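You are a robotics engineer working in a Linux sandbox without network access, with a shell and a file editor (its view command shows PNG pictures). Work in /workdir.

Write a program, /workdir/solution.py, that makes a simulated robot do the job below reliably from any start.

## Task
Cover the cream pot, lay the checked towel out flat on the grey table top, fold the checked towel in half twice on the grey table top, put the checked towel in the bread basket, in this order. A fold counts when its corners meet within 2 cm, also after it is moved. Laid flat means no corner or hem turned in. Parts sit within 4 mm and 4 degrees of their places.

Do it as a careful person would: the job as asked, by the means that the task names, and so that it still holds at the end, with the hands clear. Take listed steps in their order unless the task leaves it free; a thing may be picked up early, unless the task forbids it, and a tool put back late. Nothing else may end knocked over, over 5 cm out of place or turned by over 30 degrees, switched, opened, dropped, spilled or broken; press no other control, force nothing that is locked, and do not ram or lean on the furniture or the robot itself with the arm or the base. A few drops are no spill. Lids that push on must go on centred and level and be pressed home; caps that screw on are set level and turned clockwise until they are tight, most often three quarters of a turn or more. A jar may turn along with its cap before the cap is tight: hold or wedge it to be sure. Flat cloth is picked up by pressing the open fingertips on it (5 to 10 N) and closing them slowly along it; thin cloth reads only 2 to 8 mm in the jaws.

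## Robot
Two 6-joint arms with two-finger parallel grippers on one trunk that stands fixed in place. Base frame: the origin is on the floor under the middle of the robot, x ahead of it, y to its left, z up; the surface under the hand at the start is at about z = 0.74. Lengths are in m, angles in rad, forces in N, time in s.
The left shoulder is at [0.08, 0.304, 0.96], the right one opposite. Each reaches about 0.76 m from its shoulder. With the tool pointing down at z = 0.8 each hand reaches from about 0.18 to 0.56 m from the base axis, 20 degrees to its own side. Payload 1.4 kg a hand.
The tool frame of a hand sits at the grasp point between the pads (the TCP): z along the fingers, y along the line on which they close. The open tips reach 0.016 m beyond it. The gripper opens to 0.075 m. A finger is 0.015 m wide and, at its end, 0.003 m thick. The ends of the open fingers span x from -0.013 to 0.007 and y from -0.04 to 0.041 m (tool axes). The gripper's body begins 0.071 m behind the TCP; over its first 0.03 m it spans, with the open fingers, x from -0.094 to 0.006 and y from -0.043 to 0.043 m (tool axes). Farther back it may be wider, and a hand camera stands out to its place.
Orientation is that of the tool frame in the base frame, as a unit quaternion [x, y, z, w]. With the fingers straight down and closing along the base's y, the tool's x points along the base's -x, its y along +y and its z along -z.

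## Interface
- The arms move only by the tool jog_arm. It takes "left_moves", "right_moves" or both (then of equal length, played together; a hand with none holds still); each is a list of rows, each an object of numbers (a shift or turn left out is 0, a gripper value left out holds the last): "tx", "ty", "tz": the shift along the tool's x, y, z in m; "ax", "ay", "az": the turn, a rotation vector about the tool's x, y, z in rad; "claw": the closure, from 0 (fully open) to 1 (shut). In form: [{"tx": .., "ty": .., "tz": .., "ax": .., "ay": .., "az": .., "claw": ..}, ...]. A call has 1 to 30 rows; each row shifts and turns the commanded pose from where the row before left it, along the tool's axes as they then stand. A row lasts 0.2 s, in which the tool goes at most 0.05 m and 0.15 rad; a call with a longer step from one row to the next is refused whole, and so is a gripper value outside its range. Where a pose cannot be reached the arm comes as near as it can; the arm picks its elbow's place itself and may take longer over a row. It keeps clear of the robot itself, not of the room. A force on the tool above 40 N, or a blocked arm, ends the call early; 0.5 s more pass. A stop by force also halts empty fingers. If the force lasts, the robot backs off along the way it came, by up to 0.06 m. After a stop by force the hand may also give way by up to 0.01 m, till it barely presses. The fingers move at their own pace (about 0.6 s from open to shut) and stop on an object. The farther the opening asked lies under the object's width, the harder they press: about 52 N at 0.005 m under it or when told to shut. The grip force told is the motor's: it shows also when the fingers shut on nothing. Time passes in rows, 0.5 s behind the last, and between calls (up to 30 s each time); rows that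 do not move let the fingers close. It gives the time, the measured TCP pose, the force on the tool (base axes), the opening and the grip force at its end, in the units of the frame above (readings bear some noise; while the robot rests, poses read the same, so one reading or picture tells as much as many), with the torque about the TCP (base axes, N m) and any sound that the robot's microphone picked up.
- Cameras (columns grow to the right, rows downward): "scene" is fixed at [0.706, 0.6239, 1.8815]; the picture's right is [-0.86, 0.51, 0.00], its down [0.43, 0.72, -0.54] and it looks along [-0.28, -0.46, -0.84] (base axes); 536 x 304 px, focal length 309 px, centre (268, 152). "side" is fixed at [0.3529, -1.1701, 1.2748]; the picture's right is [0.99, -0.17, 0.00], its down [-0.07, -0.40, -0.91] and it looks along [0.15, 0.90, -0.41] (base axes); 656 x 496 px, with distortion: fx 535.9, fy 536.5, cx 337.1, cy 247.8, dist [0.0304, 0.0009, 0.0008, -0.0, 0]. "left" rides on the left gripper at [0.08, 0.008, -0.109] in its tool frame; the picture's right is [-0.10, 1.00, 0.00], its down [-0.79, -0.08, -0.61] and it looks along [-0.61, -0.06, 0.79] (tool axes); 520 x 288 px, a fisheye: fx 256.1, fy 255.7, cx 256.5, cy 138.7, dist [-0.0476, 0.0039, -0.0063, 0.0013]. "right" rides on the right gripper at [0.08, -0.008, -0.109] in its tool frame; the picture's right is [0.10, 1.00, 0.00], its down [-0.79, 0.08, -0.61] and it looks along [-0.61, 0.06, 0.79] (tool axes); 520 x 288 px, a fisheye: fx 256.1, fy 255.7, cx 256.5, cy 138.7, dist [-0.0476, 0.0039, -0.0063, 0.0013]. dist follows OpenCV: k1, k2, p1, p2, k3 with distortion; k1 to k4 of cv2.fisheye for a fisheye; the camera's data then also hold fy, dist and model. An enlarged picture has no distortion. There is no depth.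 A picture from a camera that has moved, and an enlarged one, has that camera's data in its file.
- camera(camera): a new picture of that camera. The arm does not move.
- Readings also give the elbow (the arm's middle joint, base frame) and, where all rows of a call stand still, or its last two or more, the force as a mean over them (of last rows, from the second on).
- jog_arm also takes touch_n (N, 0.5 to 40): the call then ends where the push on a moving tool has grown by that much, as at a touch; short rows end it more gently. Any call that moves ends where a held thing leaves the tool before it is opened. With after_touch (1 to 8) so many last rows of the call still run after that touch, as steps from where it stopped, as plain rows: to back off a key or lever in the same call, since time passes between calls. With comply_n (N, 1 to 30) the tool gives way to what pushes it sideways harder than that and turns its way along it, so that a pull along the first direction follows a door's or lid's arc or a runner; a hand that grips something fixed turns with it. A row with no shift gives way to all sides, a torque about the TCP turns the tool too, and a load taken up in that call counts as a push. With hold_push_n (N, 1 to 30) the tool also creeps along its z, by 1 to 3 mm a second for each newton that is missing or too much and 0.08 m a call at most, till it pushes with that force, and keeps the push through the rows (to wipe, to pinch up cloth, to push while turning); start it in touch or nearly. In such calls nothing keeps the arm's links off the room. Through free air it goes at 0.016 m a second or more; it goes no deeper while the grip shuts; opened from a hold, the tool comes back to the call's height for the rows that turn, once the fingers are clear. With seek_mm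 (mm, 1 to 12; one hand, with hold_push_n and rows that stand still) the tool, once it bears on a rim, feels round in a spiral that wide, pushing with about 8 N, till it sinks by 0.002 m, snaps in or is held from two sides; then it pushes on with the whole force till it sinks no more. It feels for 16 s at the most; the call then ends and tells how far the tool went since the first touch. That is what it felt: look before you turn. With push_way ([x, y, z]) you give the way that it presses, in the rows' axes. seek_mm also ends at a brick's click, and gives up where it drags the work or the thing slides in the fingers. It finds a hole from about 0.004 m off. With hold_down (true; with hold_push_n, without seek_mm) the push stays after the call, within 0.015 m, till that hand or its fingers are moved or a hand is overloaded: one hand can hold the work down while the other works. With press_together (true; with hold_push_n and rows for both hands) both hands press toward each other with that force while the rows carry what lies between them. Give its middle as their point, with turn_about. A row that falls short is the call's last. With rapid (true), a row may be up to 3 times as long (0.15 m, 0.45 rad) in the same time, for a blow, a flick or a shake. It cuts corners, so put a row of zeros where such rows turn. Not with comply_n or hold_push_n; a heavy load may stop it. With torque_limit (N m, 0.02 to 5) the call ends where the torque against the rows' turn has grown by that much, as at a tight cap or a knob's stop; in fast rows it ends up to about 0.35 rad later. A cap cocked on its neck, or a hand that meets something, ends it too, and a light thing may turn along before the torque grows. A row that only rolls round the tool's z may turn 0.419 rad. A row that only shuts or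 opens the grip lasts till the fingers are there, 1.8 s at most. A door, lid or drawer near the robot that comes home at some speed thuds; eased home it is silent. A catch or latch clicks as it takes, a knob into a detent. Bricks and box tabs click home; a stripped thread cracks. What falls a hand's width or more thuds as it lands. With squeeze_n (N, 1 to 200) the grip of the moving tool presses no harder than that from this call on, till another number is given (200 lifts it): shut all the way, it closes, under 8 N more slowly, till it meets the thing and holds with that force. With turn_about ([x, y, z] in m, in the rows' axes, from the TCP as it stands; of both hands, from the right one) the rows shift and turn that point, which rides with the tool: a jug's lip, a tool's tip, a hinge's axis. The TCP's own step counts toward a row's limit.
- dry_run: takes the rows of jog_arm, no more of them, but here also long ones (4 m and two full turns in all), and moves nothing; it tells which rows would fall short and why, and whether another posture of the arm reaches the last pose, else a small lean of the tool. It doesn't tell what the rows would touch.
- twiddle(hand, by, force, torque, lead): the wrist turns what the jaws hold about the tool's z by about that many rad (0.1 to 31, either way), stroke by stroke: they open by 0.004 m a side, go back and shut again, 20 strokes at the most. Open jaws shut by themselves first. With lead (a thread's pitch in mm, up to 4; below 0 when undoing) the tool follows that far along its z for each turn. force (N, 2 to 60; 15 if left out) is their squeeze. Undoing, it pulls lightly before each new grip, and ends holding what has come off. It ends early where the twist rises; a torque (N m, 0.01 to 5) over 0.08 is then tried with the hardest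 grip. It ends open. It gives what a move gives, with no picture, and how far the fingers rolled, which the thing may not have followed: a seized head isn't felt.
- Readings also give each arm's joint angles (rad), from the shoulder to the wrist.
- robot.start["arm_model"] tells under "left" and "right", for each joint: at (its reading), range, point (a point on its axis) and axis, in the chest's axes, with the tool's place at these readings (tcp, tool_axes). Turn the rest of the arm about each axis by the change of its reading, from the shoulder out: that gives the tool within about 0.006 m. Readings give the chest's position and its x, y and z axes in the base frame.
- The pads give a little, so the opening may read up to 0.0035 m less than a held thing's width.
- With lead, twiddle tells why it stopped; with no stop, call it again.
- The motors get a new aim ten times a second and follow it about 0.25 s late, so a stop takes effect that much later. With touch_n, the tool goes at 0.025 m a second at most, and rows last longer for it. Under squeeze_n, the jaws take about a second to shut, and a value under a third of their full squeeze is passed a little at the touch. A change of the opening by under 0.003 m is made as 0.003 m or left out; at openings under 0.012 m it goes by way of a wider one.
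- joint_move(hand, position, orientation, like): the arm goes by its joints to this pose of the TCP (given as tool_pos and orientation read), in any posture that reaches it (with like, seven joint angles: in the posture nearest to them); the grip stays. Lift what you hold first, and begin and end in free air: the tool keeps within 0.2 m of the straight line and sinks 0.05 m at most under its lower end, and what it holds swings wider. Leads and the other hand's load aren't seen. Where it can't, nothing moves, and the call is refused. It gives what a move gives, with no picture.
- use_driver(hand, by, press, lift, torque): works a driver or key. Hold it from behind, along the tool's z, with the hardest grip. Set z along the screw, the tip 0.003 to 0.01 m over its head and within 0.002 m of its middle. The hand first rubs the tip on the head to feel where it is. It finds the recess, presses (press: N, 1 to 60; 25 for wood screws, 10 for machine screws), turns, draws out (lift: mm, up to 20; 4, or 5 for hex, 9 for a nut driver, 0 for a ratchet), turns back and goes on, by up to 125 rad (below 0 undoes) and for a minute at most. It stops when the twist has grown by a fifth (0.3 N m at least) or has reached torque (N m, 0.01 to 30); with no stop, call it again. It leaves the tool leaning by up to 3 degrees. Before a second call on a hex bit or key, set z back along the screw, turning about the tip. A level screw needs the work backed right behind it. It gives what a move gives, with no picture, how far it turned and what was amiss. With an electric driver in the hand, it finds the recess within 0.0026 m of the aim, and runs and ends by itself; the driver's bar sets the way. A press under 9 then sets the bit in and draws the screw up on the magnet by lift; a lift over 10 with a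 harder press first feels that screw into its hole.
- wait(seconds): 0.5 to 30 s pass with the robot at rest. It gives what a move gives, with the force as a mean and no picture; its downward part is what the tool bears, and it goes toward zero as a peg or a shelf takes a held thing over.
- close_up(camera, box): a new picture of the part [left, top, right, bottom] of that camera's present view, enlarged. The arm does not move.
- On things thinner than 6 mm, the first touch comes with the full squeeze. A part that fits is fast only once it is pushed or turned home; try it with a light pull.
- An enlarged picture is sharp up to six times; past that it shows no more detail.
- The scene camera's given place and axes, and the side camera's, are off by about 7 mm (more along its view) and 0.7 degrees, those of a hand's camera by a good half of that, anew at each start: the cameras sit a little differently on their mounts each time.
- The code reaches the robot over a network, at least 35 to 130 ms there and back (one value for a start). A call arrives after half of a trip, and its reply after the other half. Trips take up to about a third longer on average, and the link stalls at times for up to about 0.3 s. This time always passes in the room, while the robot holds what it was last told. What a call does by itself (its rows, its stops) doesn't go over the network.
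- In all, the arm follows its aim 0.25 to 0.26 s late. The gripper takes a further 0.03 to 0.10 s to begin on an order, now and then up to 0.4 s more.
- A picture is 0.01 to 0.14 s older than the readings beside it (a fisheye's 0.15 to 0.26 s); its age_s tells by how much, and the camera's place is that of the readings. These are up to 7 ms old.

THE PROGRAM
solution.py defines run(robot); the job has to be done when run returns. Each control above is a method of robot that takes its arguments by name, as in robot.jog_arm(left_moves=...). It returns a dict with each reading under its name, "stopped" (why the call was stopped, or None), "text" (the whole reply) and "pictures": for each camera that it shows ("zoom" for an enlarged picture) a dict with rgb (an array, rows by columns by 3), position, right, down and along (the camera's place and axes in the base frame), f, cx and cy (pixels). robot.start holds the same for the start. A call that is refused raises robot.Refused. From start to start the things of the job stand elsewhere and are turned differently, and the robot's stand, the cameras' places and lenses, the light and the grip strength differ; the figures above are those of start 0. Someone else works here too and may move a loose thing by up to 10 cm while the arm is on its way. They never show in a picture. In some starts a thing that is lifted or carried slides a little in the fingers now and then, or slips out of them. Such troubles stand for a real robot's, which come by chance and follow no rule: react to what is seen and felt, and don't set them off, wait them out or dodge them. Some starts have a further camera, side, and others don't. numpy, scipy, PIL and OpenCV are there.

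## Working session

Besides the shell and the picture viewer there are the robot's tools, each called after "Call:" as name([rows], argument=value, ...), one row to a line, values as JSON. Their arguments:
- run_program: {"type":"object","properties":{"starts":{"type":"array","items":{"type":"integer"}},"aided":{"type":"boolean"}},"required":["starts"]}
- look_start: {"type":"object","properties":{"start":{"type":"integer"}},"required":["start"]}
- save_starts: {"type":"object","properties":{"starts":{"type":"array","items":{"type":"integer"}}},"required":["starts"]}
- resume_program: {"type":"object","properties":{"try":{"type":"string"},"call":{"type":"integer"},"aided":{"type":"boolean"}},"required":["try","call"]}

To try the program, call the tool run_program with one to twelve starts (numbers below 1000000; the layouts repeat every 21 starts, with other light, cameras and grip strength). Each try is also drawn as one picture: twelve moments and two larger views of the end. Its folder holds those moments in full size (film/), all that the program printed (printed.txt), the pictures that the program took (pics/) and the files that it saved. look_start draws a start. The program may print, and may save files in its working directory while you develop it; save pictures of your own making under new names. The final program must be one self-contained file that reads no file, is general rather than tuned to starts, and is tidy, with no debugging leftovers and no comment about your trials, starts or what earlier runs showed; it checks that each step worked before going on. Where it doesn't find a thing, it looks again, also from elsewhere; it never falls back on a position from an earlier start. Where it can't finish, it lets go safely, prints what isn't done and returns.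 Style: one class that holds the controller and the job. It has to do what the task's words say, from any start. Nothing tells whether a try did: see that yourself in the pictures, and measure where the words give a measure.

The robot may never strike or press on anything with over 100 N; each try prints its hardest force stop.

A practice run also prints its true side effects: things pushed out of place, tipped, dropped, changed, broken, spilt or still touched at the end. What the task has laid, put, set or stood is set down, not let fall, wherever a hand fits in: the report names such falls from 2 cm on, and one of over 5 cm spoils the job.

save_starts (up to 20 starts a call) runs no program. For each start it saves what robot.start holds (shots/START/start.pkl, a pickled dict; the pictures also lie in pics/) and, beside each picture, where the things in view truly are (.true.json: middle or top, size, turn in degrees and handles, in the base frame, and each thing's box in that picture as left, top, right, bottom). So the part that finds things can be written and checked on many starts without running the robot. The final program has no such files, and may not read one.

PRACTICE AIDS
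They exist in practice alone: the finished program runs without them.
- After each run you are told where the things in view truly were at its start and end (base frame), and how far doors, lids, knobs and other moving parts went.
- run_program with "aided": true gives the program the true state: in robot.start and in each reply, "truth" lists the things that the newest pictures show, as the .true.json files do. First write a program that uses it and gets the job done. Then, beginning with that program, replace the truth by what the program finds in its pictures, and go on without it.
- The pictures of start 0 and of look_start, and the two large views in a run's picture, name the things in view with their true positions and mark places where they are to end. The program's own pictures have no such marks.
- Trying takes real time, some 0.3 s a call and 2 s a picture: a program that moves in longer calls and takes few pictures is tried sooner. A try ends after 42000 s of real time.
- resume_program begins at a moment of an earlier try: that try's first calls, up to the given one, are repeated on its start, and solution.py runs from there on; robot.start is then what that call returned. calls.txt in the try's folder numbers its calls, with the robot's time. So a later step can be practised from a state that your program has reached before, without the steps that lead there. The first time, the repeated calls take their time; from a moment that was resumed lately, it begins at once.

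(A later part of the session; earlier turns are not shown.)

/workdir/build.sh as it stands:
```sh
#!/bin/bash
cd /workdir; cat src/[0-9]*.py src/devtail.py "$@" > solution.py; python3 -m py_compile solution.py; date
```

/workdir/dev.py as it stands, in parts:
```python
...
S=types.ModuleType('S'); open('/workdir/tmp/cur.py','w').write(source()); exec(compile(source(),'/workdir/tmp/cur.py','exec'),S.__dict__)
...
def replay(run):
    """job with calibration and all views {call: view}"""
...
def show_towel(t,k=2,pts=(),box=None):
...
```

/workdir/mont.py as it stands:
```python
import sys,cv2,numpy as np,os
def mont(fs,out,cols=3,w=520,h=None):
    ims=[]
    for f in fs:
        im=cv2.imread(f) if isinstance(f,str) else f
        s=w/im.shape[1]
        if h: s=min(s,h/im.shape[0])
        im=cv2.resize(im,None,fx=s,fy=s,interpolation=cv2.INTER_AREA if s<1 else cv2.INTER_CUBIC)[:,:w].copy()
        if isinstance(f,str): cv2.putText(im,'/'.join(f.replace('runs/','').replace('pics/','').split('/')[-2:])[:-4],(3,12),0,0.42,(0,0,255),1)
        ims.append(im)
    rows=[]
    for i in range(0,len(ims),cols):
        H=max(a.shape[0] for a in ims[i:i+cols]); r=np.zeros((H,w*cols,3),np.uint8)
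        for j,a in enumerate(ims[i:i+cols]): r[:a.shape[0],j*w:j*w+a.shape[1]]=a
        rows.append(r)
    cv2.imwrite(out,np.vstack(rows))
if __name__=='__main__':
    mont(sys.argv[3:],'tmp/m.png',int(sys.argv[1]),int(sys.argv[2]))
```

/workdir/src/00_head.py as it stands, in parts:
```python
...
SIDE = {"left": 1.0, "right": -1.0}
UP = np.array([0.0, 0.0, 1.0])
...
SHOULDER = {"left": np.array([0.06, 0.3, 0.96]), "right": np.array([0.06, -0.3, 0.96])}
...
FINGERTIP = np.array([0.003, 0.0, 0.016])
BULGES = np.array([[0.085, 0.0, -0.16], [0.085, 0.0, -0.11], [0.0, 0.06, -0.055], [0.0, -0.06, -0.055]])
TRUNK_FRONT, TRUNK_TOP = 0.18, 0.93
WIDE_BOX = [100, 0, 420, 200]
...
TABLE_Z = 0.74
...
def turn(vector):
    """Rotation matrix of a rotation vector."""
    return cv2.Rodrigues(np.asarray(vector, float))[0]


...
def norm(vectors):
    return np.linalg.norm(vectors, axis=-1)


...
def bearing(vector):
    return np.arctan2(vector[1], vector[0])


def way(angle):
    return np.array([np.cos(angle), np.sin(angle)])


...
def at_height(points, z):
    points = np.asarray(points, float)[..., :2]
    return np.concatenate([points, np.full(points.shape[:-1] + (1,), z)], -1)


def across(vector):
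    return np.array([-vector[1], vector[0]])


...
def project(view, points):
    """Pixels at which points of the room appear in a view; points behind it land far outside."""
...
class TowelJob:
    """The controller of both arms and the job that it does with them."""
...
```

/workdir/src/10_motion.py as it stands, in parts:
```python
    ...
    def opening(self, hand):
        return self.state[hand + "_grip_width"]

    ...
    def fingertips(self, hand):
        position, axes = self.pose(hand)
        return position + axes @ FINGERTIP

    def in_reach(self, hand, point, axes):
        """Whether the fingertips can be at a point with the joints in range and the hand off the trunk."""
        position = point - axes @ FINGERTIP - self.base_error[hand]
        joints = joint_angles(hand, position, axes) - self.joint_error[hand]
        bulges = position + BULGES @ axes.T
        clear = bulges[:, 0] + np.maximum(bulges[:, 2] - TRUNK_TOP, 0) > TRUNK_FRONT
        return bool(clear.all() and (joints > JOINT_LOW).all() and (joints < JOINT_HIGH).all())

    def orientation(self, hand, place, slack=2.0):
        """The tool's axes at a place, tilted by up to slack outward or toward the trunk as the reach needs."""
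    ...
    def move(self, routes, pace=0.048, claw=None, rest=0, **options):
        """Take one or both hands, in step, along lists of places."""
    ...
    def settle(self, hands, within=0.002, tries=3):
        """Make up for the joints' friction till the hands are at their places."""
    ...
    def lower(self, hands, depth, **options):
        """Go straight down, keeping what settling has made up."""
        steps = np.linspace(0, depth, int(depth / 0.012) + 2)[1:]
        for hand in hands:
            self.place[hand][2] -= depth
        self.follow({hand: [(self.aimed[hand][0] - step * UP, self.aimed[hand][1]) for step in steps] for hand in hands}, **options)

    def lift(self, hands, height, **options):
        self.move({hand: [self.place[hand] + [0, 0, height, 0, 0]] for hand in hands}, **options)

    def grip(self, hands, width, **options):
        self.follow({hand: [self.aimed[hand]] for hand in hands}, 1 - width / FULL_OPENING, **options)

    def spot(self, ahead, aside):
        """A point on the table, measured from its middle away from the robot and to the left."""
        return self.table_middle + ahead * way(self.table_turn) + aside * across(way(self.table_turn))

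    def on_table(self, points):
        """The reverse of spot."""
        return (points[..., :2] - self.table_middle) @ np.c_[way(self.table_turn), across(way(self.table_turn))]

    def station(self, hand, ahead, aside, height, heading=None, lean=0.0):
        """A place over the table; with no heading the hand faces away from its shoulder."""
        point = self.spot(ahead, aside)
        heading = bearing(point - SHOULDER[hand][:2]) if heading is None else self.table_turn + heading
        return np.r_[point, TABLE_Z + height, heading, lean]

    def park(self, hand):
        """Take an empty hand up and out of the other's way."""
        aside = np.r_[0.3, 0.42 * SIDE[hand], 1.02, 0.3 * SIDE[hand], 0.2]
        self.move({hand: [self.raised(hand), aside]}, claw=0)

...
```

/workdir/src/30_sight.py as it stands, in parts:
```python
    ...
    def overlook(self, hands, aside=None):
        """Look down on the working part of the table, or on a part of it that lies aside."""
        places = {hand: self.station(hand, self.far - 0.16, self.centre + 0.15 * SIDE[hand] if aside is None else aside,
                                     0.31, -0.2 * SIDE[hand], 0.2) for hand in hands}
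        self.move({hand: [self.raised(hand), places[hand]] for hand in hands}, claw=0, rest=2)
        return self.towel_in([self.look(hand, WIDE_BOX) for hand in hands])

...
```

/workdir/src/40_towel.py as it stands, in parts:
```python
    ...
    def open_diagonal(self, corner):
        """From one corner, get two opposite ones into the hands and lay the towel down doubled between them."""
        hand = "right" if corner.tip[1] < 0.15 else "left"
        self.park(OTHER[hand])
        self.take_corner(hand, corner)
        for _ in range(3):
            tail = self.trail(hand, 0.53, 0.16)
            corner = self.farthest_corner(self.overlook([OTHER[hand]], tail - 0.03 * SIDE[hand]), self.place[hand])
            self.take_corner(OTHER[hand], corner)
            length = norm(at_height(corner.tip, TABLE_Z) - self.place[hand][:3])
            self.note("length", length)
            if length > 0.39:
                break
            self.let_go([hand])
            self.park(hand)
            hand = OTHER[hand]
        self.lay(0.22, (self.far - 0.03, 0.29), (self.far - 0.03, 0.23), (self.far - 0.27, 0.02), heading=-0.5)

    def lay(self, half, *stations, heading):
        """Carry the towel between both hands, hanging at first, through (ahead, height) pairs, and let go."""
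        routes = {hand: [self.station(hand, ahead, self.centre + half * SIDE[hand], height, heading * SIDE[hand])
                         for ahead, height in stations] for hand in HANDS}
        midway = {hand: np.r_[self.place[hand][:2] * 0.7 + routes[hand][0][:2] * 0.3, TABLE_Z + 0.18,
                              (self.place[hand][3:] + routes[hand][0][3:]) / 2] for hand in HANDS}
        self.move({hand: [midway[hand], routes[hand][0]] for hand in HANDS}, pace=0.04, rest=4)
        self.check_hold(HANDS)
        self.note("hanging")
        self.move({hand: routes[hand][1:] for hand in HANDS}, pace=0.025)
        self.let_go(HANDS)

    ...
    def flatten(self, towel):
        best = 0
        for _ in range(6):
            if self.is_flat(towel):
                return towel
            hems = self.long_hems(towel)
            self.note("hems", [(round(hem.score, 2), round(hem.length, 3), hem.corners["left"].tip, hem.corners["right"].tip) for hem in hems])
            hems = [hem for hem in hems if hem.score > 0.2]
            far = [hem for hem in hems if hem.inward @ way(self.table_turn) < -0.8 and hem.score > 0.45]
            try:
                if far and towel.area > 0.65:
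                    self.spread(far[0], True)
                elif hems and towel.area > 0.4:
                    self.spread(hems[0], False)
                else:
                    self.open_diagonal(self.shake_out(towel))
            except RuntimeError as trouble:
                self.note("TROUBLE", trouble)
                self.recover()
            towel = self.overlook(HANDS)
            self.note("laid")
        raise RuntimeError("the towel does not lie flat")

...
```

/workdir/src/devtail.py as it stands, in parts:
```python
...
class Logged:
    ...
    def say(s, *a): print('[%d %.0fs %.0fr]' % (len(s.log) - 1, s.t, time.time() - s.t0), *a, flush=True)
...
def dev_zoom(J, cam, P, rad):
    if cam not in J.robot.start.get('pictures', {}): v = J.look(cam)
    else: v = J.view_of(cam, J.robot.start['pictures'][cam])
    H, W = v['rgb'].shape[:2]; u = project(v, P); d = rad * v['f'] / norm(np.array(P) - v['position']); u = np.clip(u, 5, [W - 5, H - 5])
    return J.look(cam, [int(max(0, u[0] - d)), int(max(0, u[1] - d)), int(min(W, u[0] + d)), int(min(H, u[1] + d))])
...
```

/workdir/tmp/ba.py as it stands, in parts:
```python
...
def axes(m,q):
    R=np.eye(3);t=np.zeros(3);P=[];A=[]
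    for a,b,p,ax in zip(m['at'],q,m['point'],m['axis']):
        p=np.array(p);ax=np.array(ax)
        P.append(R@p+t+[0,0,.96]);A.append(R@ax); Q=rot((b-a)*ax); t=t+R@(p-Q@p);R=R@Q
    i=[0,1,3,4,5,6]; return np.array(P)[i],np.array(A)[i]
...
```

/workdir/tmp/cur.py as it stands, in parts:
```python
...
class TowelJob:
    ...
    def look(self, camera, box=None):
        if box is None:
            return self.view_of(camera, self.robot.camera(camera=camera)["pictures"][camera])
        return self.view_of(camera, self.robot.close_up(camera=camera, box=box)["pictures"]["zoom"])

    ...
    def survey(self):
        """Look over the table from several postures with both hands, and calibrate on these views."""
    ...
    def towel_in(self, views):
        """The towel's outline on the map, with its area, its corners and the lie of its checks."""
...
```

View /workdir/tmp/m.png

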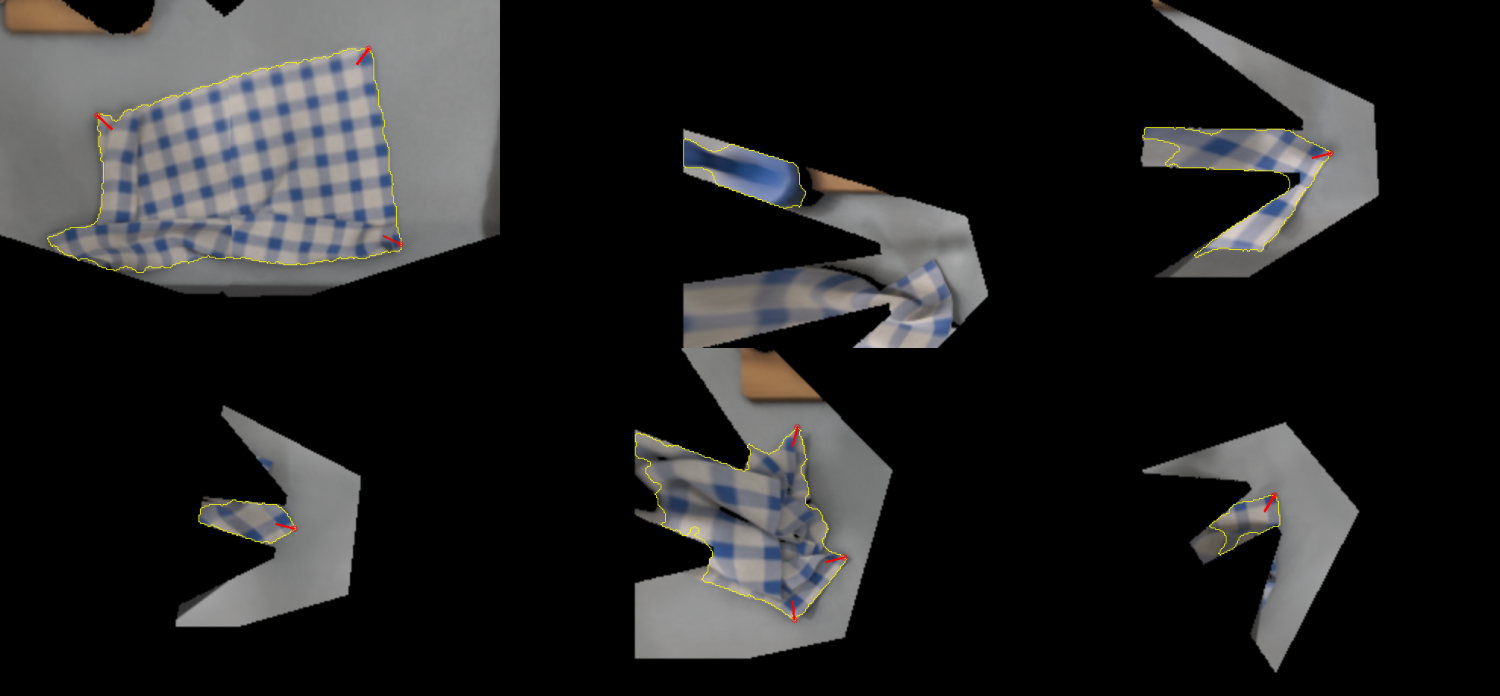

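```bash
cd /workdir; python3 - <<'E'
def sub(f,a,b):
    s=open(f).read(); assert a in s,(f,a); open(f,'w').write(s.replace(a,b))
sub('src/00_head.py','TRUNK_FRONT,','''UNDERSIDE = np.array([[x, y, z] for x, z in ((-0.094, -0.071), (-0.06, -0.065), (-0.03, -0.025), (0.0, -0.071), (0.085, -0.08))
                      for y in (-0.04, 0.0, 0.04)])
TRUNK_FRONT,''')
sub('src/10_motion.py','''with the joints in range and the hand off the trunk."""
''','''with the joints in range, clear of trunk and pot."""
        if self.pot is not None:
            underside = np.maximum(point, [-9, -9, TABLE_Z]) + (UNDERSIDE - FINGERTIP) @ axes.T
            if (underside[:, 2] < np.interp(norm(underside[:, :2] - self.pot[:2]), [0.025, 0.05, 0.07], [0.845, 0.822, 0.7])).any():
                return False
''')
sub('src/30_sight.py','''self.far - 0.16, self.centre + 0.15 * SIDE[hand] if aside is None else aside,
                                     0.31, -0.2 * SIDE[hand], 0.2)''','''self.far - 0.22, self.centre + 0.15 * SIDE[hand] if aside is None else aside,
                                     0.31, -0.2 * SIDE[hand], 0.15)''')
sub('src/40_towel.py','''heading=-0.5)''','''heading=-0.5)''')
sub('src/40_towel.py','''        routes = {hand: [self.station(hand, ahead, self.centre + half * SIDE[hand]''','''        centre = max(self.centre, self.basket_edge + half + 0.06)
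        routes = {hand: [self.station(hand, ahead, centre + half * SIDE[hand]''')
E
cat > tmp/base.py <<'E'
def aided_lid(J):
    R=J.robot; th=R.th; h='left'
    def at(p,dz,lean=None):
        hd=bearing(np.array(p[:2])-SHOULDER[h][:2]); P=np.r_[p[:2],p[2]+dz,hd,0]
        if lean is None:
            a=J.orientation(h,P+[0,0,0.03,0,0]); lean=np.arccos(-a[2,2])
        P[4]=lean; return P
    lid=np.array(th['sour cream lid']['centre']); pot=np.array(th['sour cream pot']['centre'])
    lean=max(at(lid,0)[4],at(pot,0.07)[4],0.25)
    def zoom(P):
        v=J.look(h); u=project(v,P); d=70*0.2/norm(P-v['position']); u=np.clip(u,d,[520-d,288-d]); return J.look(h,[int(u[0]-d),int(u[1]-d),int(u[0]+d),int(u[1]+d)])
    for p in (pot,lid):
        for back,side,up in ((0.07,0.07,0.14),(0.07,-0.07,0.14),(0.07,0,0.09)):
            P=at(p,up,lean*0.6); P[:2]-=back*way(P[3])+side*across(way(P[3])); J.move({h:[P]},rest=2,claw=0); zoom(p)
    lid=np.array(th['sour cream lid']['centre'])
    P=at(lid,0.012,lean); z=J.orientation(h,P)[:,2]; P[:3]+=z*0.007
    J.move({h:[P-np.r_[z*0.035,0,0]]},claw=0.3); J.settle([h]); zoom(lid); J.move({h:[P]},pace=0.015); J.settle([h],0.0015)
    J.grip([h],0,squeeze_n=25); R.say('lid grip',J.opening(h),J.fingertips(h)-P[:3])
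    J.lift([h],0.10,pace=0.03,rest=2); J.look(h,[170,90,340,230]); R.say(th['sour cream lid'],J.fingertips(h))
    off=J.fingertips(h)-np.array(th['sour cream lid']['centre']); hd0=J.place[h][3]; pot=np.array(th['sour cream pot']['centre'])
    Q=at(np.r_[pot[:2],0.803+0.012],0.03,lean); Q[:3]+=turn(UP*(Q[3]-hd0))@off
    J.move({h:[Q]},pace=0.03); J.settle([h],0.001); J.look(h,[150,40,360,230]); R.say(th['sour cream lid'],pot)
    J.lower([h],0.018); J.settle([h],0.001); J.look(h,[150,40,360,230]); R.say(th['sour cream lid'],J.state['left_force'])
    J.lower([h],0.018); J.look(h,[150,40,360,230]); R.say(th['sour cream lid'],J.state['left_force'])
    J.grip([h],0.05,squeeze_n=200); J.move({h:[J.place[h]-np.r_[z*0.04,0,0],at(pot,0.14,lean*0.6)-np.r_[0.07*way(Q[3]),0,0,0]]},rest=2,claw=0); zoom(pot); R.say('lid end',th['sour cream lid'],pot)
def setup(R,survey=True,lid=True):
    J=TowelJob(R); th=R.th
    def note(*a):
        R.say(*a)
        if a[0] in('hanging','laid','TROUBLE','length','shot'):
            dev_zoom(J,'scene',at_height(J.spot(J.far-0.15,J.centre),0.8),0.4); R.towel()
    J.note=note
    if survey: J.survey()
    T=th['grey table top']; J.table_middle=np.array(T['top'][:2]); J.table_turn=np.radians(T['yaw']+90)
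    if lid:
        J.park('right')
        try: aided_lid(J)
        except RuntimeError as e: R.say('LID',e); J.grip(['left'],0.07,squeeze_n=200); J.park('left')
    J.pot=np.array(th['sour cream pot']['centre'])
    B=th['basket']; a=np.radians(B['yaw']+90)-J.table_turn; J.basket_edge=J.on_table(np.array(B['top']))[1]+abs(np.sin(a))*0.15+np.cos(a)*0.1175
    J.centre=np.clip(-T['top'][1],J.basket_edge+0.24,0.33); J.far=-0.022 if J.centre+0.21>0.25 else max(-0.022,0.51-T['top'][0])
    return J
E
cat > tmp/e2.py <<'E'
def experiment(R):
    J=setup(R); c=J.on_table(np.array(R.th['checked towel']['centre']))
    towel=J.overlook(['left'],c[1])
    towel=J.flatten(towel); R.say('FLAT'); R.towel()
E
sed -i 's/for _ in range(6):/for _ in range(4):/' src/40_towel.py
./build.sh tmp/base.py tmp/e2.py
```

```text
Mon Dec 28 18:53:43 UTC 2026
```

Call:
run_program(starts=[0,1,2,4,6,12,15,16], aided=true)

```text
start 0: the program ran to its end; ended at 284 s after 195 calls; force stops 0; side effects: none; picture: runs/009_start0/film.png
truly, at the start (base frame, m): sour cream lid middle [0.564, 0.436, 0.765], turned 175.0 degrees; checked towel middle [0.34, 0.402, 0.764], its own corners [[0.261, 0.333, 0.741], [0.258, 0.469, 0.741], [0.307, 0.421, 0.779], [0.361, 0.315, 0.741]], 23% lying open; grey table top top [0.485, -0.025, 0.74], turned -90.0 degrees; basket top [0.345, -0.363, 0.745], turned -99.0 degrees; sour cream pot middle [0.535, 0.28, 0.775], turned -90.0 degrees; serving board middle [0.535, 0.33, 0.744], turned -90.0 degrees; bread basket middle [0.345, -0.363, 0.762], turned -99.0 degrees
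truly, at the end (base frame, m): sour cream lid middle [0.362, 0.403, 0.76], turned 35.0 degrees; checked towel middle [0.297, 0.233, 0.753], its own corners [[0.321, 0.079, 0.741], [0.25, 0.474, 0.745], [0.269, 0.235, 0.764], [0.267, 0.052, 0.756]], 36% lying open; grey table top top [0.485, -0.025, 0.74], turned -90.0 degrees; basket top [0.345, -0.363, 0.745], turned -99.0 degrees; bread basket middle [0.345, -0.363, 0.762], turned -99.0 degrees; sour cream pot middle [0.535, 0.28, 0.775], turned -90.0 degrees
truly, parts that move: door lever turns from 0 (shut) to 40 (open) degrees: -0 at the start, -0 to -0 on the way, -0 at the end
Traceback (most recent call last):
  File "solution.py", line 729, in run
    try: experiment(R)
         ~~~~~~~~~~^^^
  File "solution.py", line 777, in experiment
    towel=J.flatten(towel); R.say('FLAT'); R.towel()
  File "solution.py", line 691, in flatten
    raise RuntimeError("the towel does not lie flat")
RuntimeError: the towel does not lie flat

start 1: the program ran to its end; ended at 294 s after 211 calls; force stops 0; side effects: none; picture: runs/009_start1/film.png
truly, at the start (base frame, m): sour cream lid middle [0.595, 0.196, 0.767], turned -108.0 degrees; checked towel middle [0.429, 0.197, 0.764], its own corners [[0.343, 0.136, 0.75], [0.361, 0.273, 0.742], [0.41, 0.223, 0.783], [0.452, 0.095, 0.771]], 20% lying open; grey table top top [0.585, -0.225, 0.74], turned -90.0 degrees; basket top [0.451, -0.518, 0.745], turned -104.0 degrees; sour cream pot middle [0.634, 0.08, 0.775], turned -90.0 degrees; serving board middle [0.635, 0.13, 0.744], turned -90.0 degrees
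truly, at the end (base frame, m): sour cream lid middle [0.635, 0.078, 0.814], turned -120.0 degrees; checked towel middle [0.371, 0.002, 0.749], its own corners [[0.435, 0.121, 0.741], [0.281, -0.234, 0.749], [0.532, -0.107, 0.747], [0.283, 0.25, 0.747]], 46% lying open; grey table top top [0.585, -0.225, 0.74], turned -90.0 degrees; basket top [0.451, -0.518, 0.745], turned -104.0 degrees; sour cream pot middle [0.634, 0.08, 0.775], turned -90.0 degrees; serving board middle [0.634, 0.13, 0.744], turned -90.0 degrees
Traceback (most recent call last):
  File "solution.py", line 729, in run
    try: experiment(R)
         ~~~~~~~~~~^^^
  File "solution.py", line 777, in experiment
    towel=J.flatten(towel); R.say('FLAT'); R.towel()
  File "solution.py", line 691, in flatten
    raise RuntimeError("the towel does not lie flat")
RuntimeError: the towel does not lie flat

start 2: the program ran to its end; ended at 223 s after 163 calls; force stops 0; side effects: none; picture: runs/009_start2/film.png
truly, at the start (base frame, m): sour cream lid middle [0.734, 0.29, 0.764], turned -97.0 degrees; checked towel middle [0.494, 0.298, 0.765], its own corners [[0.417, 0.232, 0.741], [0.419, 0.377, 0.742], [0.475, 0.317, 0.791], [0.504, 0.199, 0.75]], 19% lying open; grey table top top [0.635, -0.175, 0.74], turned -90.0 degrees; basket top [0.483, -0.496, 0.745], turned -96.0 degrees; sour cream pot middle [0.685, 0.13, 0.775], turned -90.0 degrees; serving board middle [0.685, 0.18, 0.744], turned -90.0 degrees
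truly, at the end (base frame, m): sour cream lid middle [0.794, 0.348, 0.759], turned -91.0 degrees; checked towel middle [0.438, 0.284, 0.753], its own corners [[0.419, 0.19, 0.741], [0.392, 0.309, 0.741], [0.394, 0.196, 0.765], [0.412, 0.129, 0.741]], 23% lying open; grey table top top [0.635, -0.175, 0.74], turned -90.0 degrees; basket top [0.483, -0.496, 0.745], turned -96.0 degrees; sour cream pot middle [0.685, 0.13, 0.775], turned -90.0 degrees; serving board middle [0.685, 0.18, 0.744], turned -90.0 degrees
truly, parts that move: door lever turns from 0 (shut) to 40 (open) degrees: -0 at the start, -0 to -0 on the way, -0 at the end
Traceback (most recent call last):
  File "solution.py", line 729, in run
    try: experiment(R)
         ~~~~~~~~~~^^^
  File "solution.py", line 777, in experiment
    towel=J.flatten(towel); R.say('FLAT'); R.towel()
  File "solution.py", line 691, in flatten
    raise RuntimeError("the towel does not lie flat")
RuntimeError: the towel does not lie flat

start 4: the program ran to its end; ended at 84 s after 85 calls; force stops 0; side effects: br towel on the floor; picture: runs/009_start4/film.png
truly, at the start (base frame, m): sour cream lid middle [0.647, 0.035, 0.764], turned -70.0 degrees; checked towel middle [0.376, 0.101, 0.765], its own corners [[0.293, 0.037, 0.741], [0.307, 0.173, 0.741], [0.348, 0.123, 0.782], [0.389, -0.002, 0.744]], 19% lying open; grey table top top [0.535, -0.375, 0.74], turned -90.0 degrees; basket top [0.401, -0.687, 0.745], turned -73.0 degrees; sour cream pot middle [0.585, -0.07, 0.775], turned -90.0 degrees; serving board middle [0.585, -0.02, 0.744], turned -90.0 degrees
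truly, at the end (base frame, m): sour cream lid middle [0.594, -0.076, 0.817], turned -84.0 degrees; checked towel middle [0.399, 0.264, 0.019], its own corners [[0.25, 0.209, 0.024], [0.351, 0.218, 0.003], [0.51, 0.395, 0.001], [0.414, 0.188, 0.038]], 22% lying open; grey table top top [0.535, -0.375, 0.74], turned -90.0 degrees; basket top [0.401, -0.687, 0.745], turned -73.0 degrees; sour cream pot middle [0.596, -0.077, 0.775], turned -90.0 degrees
truly, parts that move: door lever turns from 0 (shut) to 40 (open) degrees: -0 at the start, -0 to -0 on the way, -0 at the end
)
  File "solution.py", line 689, in flatten
    towel = self.overlook(HANDS)
  File "solution.py", line 505, in overlook
    return self.towel_in([self.look(hand, WIDE_BOX) for hand in hands])
           ~~~~~~~~~~~~~^^^^^^^^^^^^^^^^^^^^^^^^^^^^^^^^^^^^^^^^^^^^^^^
  File "solution.py", line 476, in towel_in
    raise RuntimeError("the towel is not in view")
RuntimeError: the towel is not in view

start 6: the program ran to its end; ended at 239 s after 171 calls; force stops 2, the hardest at 40 N; side effects: none; picture: runs/009_start6/film.png
truly, at the start (base frame, m): sour cream lid middle [0.656, 0.304, 0.767], turned -143.0 degrees; checked towel middle [0.411, 0.262, 0.763], its own corners [[0.313, 0.238, 0.741], [0.366, 0.377, 0.742], [0.41, 0.296, 0.783], [0.383, 0.166, 0.757]], 21% lying open; grey table top top [0.585, -0.125, 0.74], turned -90.0 degrees; basket top [0.441, -0.395, 0.745], turned -68.0 degrees; sour cream pot middle [0.635, 0.18, 0.775], turned -90.0 degrees; serving board middle [0.635, 0.23, 0.744], turned -90.0 degrees; bread basket middle [0.441, -0.395, 0.762], turned -68.0 degrees
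truly, at the end (base frame, m): sour cream lid middle [0.635, 0.182, 0.814], turned -155.0 degrees; checked towel middle [0.432, -0.203, 0.759], its own corners [[0.355, -0.155, 0.741], [0.39, -0.379, 0.778], [0.405, -0.27, 0.753], [0.466, 0.016, 0.741]], 41% lying open; grey table top top [0.585, -0.125, 0.74], turned -90.0 degrees; basket top [0.441, -0.395, 0.745], turned -68.0 degrees; sour cream pot middle [0.635, 0.18, 0.775], turned -90.0 degrees; bread basket middle [0.441, -0.395, 0.762], turned -68.0 degrees; serving board middle [0.635, 0.23, 0.744], turned -90.0 degrees
truly, parts that move: pink bun box left inner wall turns from 90 (shut) to 0 (open) degrees: 0 at the start, 0 to 0 on the way, 0 at the end
Traceback (most recent call last):
  File "solution.py", line 729, in run
    try: experiment(R)
         ~~~~~~~~~~^^^
  File "solution.py", line 777, in experiment
    towel=J.flatten(towel); R.say('FLAT'); R.towel()
  File "solution.py", line 691, in flatten
    raise RuntimeError("the towel does not lie flat")
RuntimeError: the towel does not lie flat

start 12: the program ran to its end; ended at 240 s after 172 calls; force stops 0; side effects: br towel is still touched; picture: runs/009_start12/film.png
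truly, at the start (base frame, m): sour cream lid middle [0.605, 0.341, 0.767], turned -136.0 degrees; checked towel middle [0.402, 0.345, 0.763], its own corners [[0.329, 0.272, 0.741], [0.31, 0.407, 0.745], [0.363, 0.37, 0.787], [0.438, 0.247, 0.776]], 21% lying open; grey table top top [0.535, -0.075, 0.74], turned -90.0 degrees; basket top [0.373, -0.435, 0.745], turned -82.0 degrees; sour cream pot middle [0.585, 0.23, 0.775], turned -90.0 degrees; serving board middle [0.585, 0.28, 0.744], turned -90.0 degrees
truly, at the end (base frame, m): sour cream lid middle [0.587, 0.231, 0.814], turned -157.0 degrees; checked towel middle [0.345, 0.096, 0.975], its own corners [[0.469, 0.042, 0.827], [0.323, 0.061, 1.193], [0.331, 0.119, 0.944], [0.316, 0.157, 0.741]], 12% lying open; grey table top top [0.535, -0.075, 0.74], turned -90.0 degrees; basket top [0.373, -0.435, 0.745], turned -82.0 degrees; serving board middle [0.585, 0.28, 0.744], turned -90.0 degrees; sour cream pot middle [0.585, 0.23, 0.775], turned -90.0 degrees
^^^^^^^^^^^^^^^^^^^^^^^^^^^^^^^^^^^^^^^^^^^^^^^^^^^^^^^^^^^^^^^^^^^^^^^^^^^^^^^^^^^^^^^^^^^^^^^^^^^^^
  File "solution.py", line 227, in move
    self.follow(paths, claw, **options)
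    ~~~~~~~~~~~^^^^^^^^^^^^^^^^^^^^^^^^
  File "solution.py", line 249, in follow
    raise RuntimeError(f"a move fell short ({self.state['stopped'] or 'out of reach'})")
RuntimeError: a move fell short (out of reach)

start 15: the program ran to its end; ended at 284 s after 197 calls; force stops 0; side effects: none; picture: runs/009_start15/film.png
truly, at the start (base frame, m): sour cream lid middle [0.497, 0.336, 0.765], turned 163.0 degrees; checked towel middle [0.305, 0.372, 0.763], its own corners [[0.214, 0.316, 0.741], [0.216, 0.463, 0.753], [0.29, 0.398, 0.779], [0.321, 0.267, 0.778]], 21% lying open; grey table top top [0.485, -0.125, 0.74], turned -90.0 degrees; basket top [0.304, -0.402, 0.745], turned -90.0 degrees; sour cream pot middle [0.535, 0.18, 0.775], turned -90.0 degrees; serving board middle [0.535, 0.23, 0.744], turned -90.0 degrees
truly, at the end (base frame, m): sour cream lid middle [0.535, 0.181, 0.814], turned 132.0 degrees; checked towel middle [0.34, 0.258, 0.751], its own corners [[0.33, 0.3, 0.756], [0.447, 0.07, 0.741], [0.246, 0.14, 0.746], [0.343, 0.367, 0.763]], 39% lying open; grey table top top [0.485, -0.125, 0.74], turned -90.0 degrees; basket top [0.304, -0.402, 0.745], turned -90.0 degrees; bread basket middle [0.304, -0.402, 0.762], turned -90.0 degrees; sour cream pot middle [0.535, 0.179, 0.775], turned -90.0 degrees; serving board middle [0.535, 0.229, 0.744], turned -90.0 degrees
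Traceback (most recent call last):
  File "solution.py", line 729, in run
    try: experiment(R)
         ~~~~~~~~~~^^^
  File "solution.py", line 777, in experiment
    towel=J.flatten(towel); R.say('FLAT'); R.towel()
  File "solution.py", line 691, in flatten
    raise RuntimeError("the towel does not lie flat")
RuntimeError: the towel does not lie flat

start 16: the program ran to its end; ended at 364 s after 244 calls; force stops 0; side effects: none; picture: runs/009_start16/film.png
truly, at the start (base frame, m): sour cream lid middle [0.645, 0.432, 0.765], turned -166.0 degrees; checked towel middle [0.445, 0.362, 0.764], its own corners [[0.348, 0.319, 0.741], [0.383, 0.454, 0.741], [0.459, 0.396, 0.792], [0.467, 0.262, 0.772]], 21% lying open; grey table top top [0.585, -0.025, 0.74], turned -90.0 degrees; basket top [0.44, -0.322, 0.745], turned -110.0 degrees; sour cream pot middle [0.635, 0.28, 0.775], turned -90.0 degrees; serving board middle [0.635, 0.33, 0.744], turned -90.0 degrees
truly, at the end (base frame, m): sour cream lid middle [0.637, 0.28, 0.814], turned 180.0 degrees; checked towel middle [0.423, -0.081, 0.756], its own corners [[0.438, -0.14, 0.75], [0.508, 0.101, 0.757], [0.343, -0.017, 0.753], [0.401, -0.317, 0.75]], 46% lying open; grey table top top [0.585, -0.025, 0.74], turned -90.0 degrees; basket top [0.44, -0.322, 0.745], turned -110.0 degrees; sour cream pot middle [0.635, 0.28, 0.775], turned -90.0 degrees; bread basket middle [0.44, -0.322, 0.762], turned -110.0 degrees; serving board middle [0.635, 0.33, 0.744], turned -90.0 degrees
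Traceback (most recent call last):
  File "solution.py", line 729, in run
    try: experiment(R)
         ~~~~~~~~~~^^^
  File "solution.py", line 777, in experiment
    towel=J.flatten(towel); R.say('FLAT'); R.towel()
  File "solution.py", line 691, in flatten
    raise RuntimeError("the towel does not lie flat")
RuntimeError: the towel does not lie flat
```

```bash
cd /workdir
for s in 0 1 2 4 6 12 15 16; do echo == $s; grep -v -e "sour cream" -e " towel \[" -e 'flat?' -e '^ ' -e Traceback -e laid runs/009_start$s/out.txt | sed -E 's/array//g; s/np.float64//g; s/hand out of reach, approached as far as the arm can//g' | cut -c1-190; done
```

```text
== 0
[48 39s 132r] lid grip 0.0007 [-0.002 -0.    -0.003]
[66 54s 179r] hems []
[74 70s 232r] !! left : row 9 (row 9: joint 4 at its end (1 is at the shoulder); short by 0.012 m and 0.052 rad)
[74 70s 232r] TROUBLE a move fell short (out of reach)
[76 72s 244r] !! heard: thud
[81 76s 258r] hems []
[117 148s 924r] length 0.43803424523660167
[119 152s 962r] hanging
[128 162s 1047r] hems []
[162 232s 1686r] length 0.39748459089630206
[164 235s 1773r] hanging
[173 246s 1860r] hems []
[188 276s 2081r] TROUBLE the towel shows no corner
RuntimeError: the towel does not lie flat
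[195 284s 2107r] end
== 1
[46 38s 131r] lid grip 0.0207 [ 0.002 -0.001 -0.001]
[66 55s 207r] hems []
[90 99s 605r] !! right : row 6 (row 6: joint 4 at its end (1 is at the shoulder); short by 0.013 m and 0.017 rad)
[90 99s 605r] TROUBLE a move fell short (out of reach)
[100 110s 689r] hems []
[136 176s 1235r] length 0.44304514442661563
[138 180s 1278r] hanging
[147 190s 1381r] hems [((-0.14), (0.361), ([0.298, 0.244]), ([ 0.498, -0.056]))]
[155 204s 1469r] !! left : row 14 (row 14: the arm can't take that pose from this posture; short by 0.013 m and 0.035 rad)
[155 204s 1469r] TROUBLE a move fell short (out of reach)
[165 217s 1644r] hems []
[200 281s 2233r] length 0.4790292266657649
[202 284s 2271r] hanging
RuntimeError: the towel does not lie flat
[211 294s 2353r] end
== 2
[48 42s 148r] lid grip 0.0 [-0.003 -0.    -0.006]
[68 60s 201r] hems []
[103 129s 813r] length 0.4016378966183353
[105 133s 861r] hanging
[114 142s 944r] hems []
[121 159s 1051r] TROUBLE the left hand holds no cloth
[128 166s 1071r] hems [((-0.17), (0.359), ([0.626, 0.076]), ([ 0.412, -0.212]))]
[142 197s 1253r] TROUBLE the left hand cannot reach the towel at [0.81 0.37]
[149 203s 1274r] hems []
[156 216s 1313r] TROUBLE the left hand holds no cloth
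RuntimeError: the towel does not lie flat
[163 223s 1340r] end
== 4
[45 36s 122r] lid grip 0.0213 [ 0. -0.  0.]
[65 52s 191r] hems []
[79 77s 384r] TROUBLE the towel is not in view
RuntimeError: the towel is not in view
[85 84s 401r] end
== 6
[46 36s 122r] lid grip 0.0211 [-0.001  0.001 -0.001]
[66 52s 190r] hems []
[100 118s 729r] length 0.494184176193452
[102 122s 760r] hanging
[111 131s 852r] hems []
[143 201s 1382r] !! stopped: stopped in row 3 (left hand): the held thing left the tool; the commanded pose is now the measured one
[143 201s 1382r] TROUBLE a move fell short (stopped in row 3 (left hand): the held thing left the tool; the commanded pose is now the measured one)
[153 215s 1500r] hems [((-0.11), (0.433), ([0.496, 0.04 ]), ([ 0.46 , -0.392]))]
[155 220s 1529r] !! stopped: stopped in row 9 (right hand): the force on the tool passed its limit at 40 N (the readings are from after the stop); the commanded pose is now the me
[155 220s 1529r] TROUBLE a move fell short (stopped in row 9 (right hand): the force on the tool passed its limit at 40 N (the readings are from after the stop); the commanded pose is now th
[162 226s 1591r] hems [((-0.1), (0.435), ([0.488, 0.04 ]), ([ 0.464, -0.394]))]
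[164 232s 1615r] !! stopped: stopped in row 9 (right hand): the force on the tool passed its limit at 40 N (the readings are from after the stop); the commanded pose is now the me
[164 232s 1615r] TROUBLE a move fell short (stopped in row 9 (right hand): the force on the tool passed its limit at 40 N (the readings are from after the stop); the commanded pose is now th
RuntimeError: the towel does not lie flat
[171 238s 1674r] end
== 12
[48 39s 133r] lid grip 0.0203 [-0.001 -0.    -0.003]
[66 54s 194r] hems []
[102 121s 746r] length 0.4300813876465717
[104 124s 788r] hanging
[113 133s 898r] hems []
[136 180s 1202r] !! stopped: stopped in row 3 (right hand): the held thing left the tool; the commanded pose is now the measured one
[136 180s 1202r] TROUBLE a move fell short (stopped in row 3 (right hand): the held thing left the tool; the commanded pose is now the measured one)
[143 187s 1228r] hems [((-0.02), (0.42), ([0.368, 0.41 ]), ([ 0.296, -0.004])), ((-0.18), (0.385), ([0.41 , 0.364]), ([ 0.296, -0.004])), ((-0.23), (0.349), ([0.368, 0.41 ]), ([0.438, 0.068]
[169 239s 1743r] !! right : row 3 (row 3: joint 3 at its end (1 is at the shoulder); short by 0.01 m and 0.017 rad)
[169 239s 1743r] TROUBLE a move fell short (out of reach)
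[172 240s 1772r] !! right : row 1 (row 1: joint 3 at its end (1 is at the shoulder); short by 0.028 m and 0.0 rad)
RuntimeError: a move fell short (out of reach)

During handling of the above exception, another exception occurred:

RuntimeError: a move fell short (out of reach)
[172 240s 1772r] end
== 15
[48 39s 136r] lid grip 0.0195 [ 0.003  0.002 -0.   ]
[68 56s 206r] hems []
[75 74s 401r] !! left : row 19 (row 19: joint 4 at its end (1 is at the shoulder); short by 0.02 m and 0.07 rad)
[75 74s 401r] TROUBLE a move fell short (out of reach)
[85 86s 496r] hems []
[120 154s 1100r] length 0.41212862069989825
[122 158s 1134r] hanging
[131 168s 1208r] hems [((0.01), (0.388), ([0.432, 0.218]), ([ 0.352, -0.162]))]
[156 220s 1690r] !! right : row 14 (row 14: the arm can't take that pose from this posture; short by 0.012 m and 0.017 rad)
[156 220s 1690r] TROUBLE a move fell short (out of reach)
[166 232s 1814r] hems []
[190 277s 2127r] TROUBLE the right hand holds no cloth
RuntimeError: the towel does not lie flat
[197 284s 2153r] end
== 16
[45 35s 121r] lid grip 0.0208 [-0.     0.001 -0.   ]
[65 51s 186r] hems []
[99 109s 639r] length 0.461798657425507
[101 112s 681r] hanging
[110 122s 771r] hems [((-0.08), (0.404), ([0.308, 0.368]), ([0.516, 0.022])), ((-0.24), (0.332), ([0.308, 0.368]), ([0.544, 0.134]))]
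[144 191s 1295r] length 0.4800520805079391
[146 194s 1341r] hanging
[155 204s 1411r] hems []
[190 270s 2060r] length 0.4860308632175542
[192 274s 2101r] hanging
[201 283s 2176r] hems [((-0.09), (0.389), ([0.31 , 0.362]), ([0.528, 0.04 ]))]
[234 352s 2759r] TROUBLE the left hand holds no cloth
RuntimeError: the towel does not lie flat
[244 363s 2871r] end
```

```bash
cd /workdir; cat >> dev.py <<'E'
def scene_job(run):
    J,V,L=replay(run); th={}
    for n,k,r in L:
        for t in r.get('truth',[]): th.setdefault(t['name'],t)
    T=th['grey table top']; J.table_middle=np.array(T['top'][:2]); J.table_turn=np.radians(T['yaw']+90)
    if 'sour cream pot' in th: J.pot=np.array(th['sour cream pot']['centre'])
    return J,V,L
def corners_at(L,i):
    for n,k,r in L[i::-1]:
        for t in r.get('truth',[]):
            if t['name']=='checked towel': return np.array(t['own_corners'])
    return []
def towel_at(J,V,L,i,**k):
    """map from the hand views that end at or just before call i"""
    j=max(q for q in V if q<=i and V[q]['camera'] in S.HANDS); vs=[V[j]]+([V[j-1]] if j-1 in V and V[j-1]['camera'] in S.HANDS else [])
    t=J.towel_in(vs); return t,corners_at(L,j)
def label(im,s): cv2.putText(im,s,(3,14),0,0.5,(0,255,0),1); return im
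E
cat > tmp/p4.py <<'E'
import sys; sys.path.insert(0,'.')
from dev import *
ims=[]; cols=int(sys.argv[2])
for a in sys.argv[3:]:
    s,ii=a.split(':'); J,V,L=scene_job(f'{sys.argv[1]}_start{s}')
    for i in ii.split(','):
        try:
            t,C=towel_at(J,V,L,int(i)); ims.append(label(show_towel(t,pts=C),f'{s}:{i} a={t.area:.2f}'))
        except RuntimeError as e: print(s,i,e)
mont(ims,'tmp/m.png',cols,1560//cols)
E
rm -f tmp/m.png; OMP_NUM_THREADS=1 python3 tmp/p4.py 009 4 0:128,173 1:147,211 2:114 6:111 12:113 15:131 16:110,155,201 4:65
```

```text
(no output)
```

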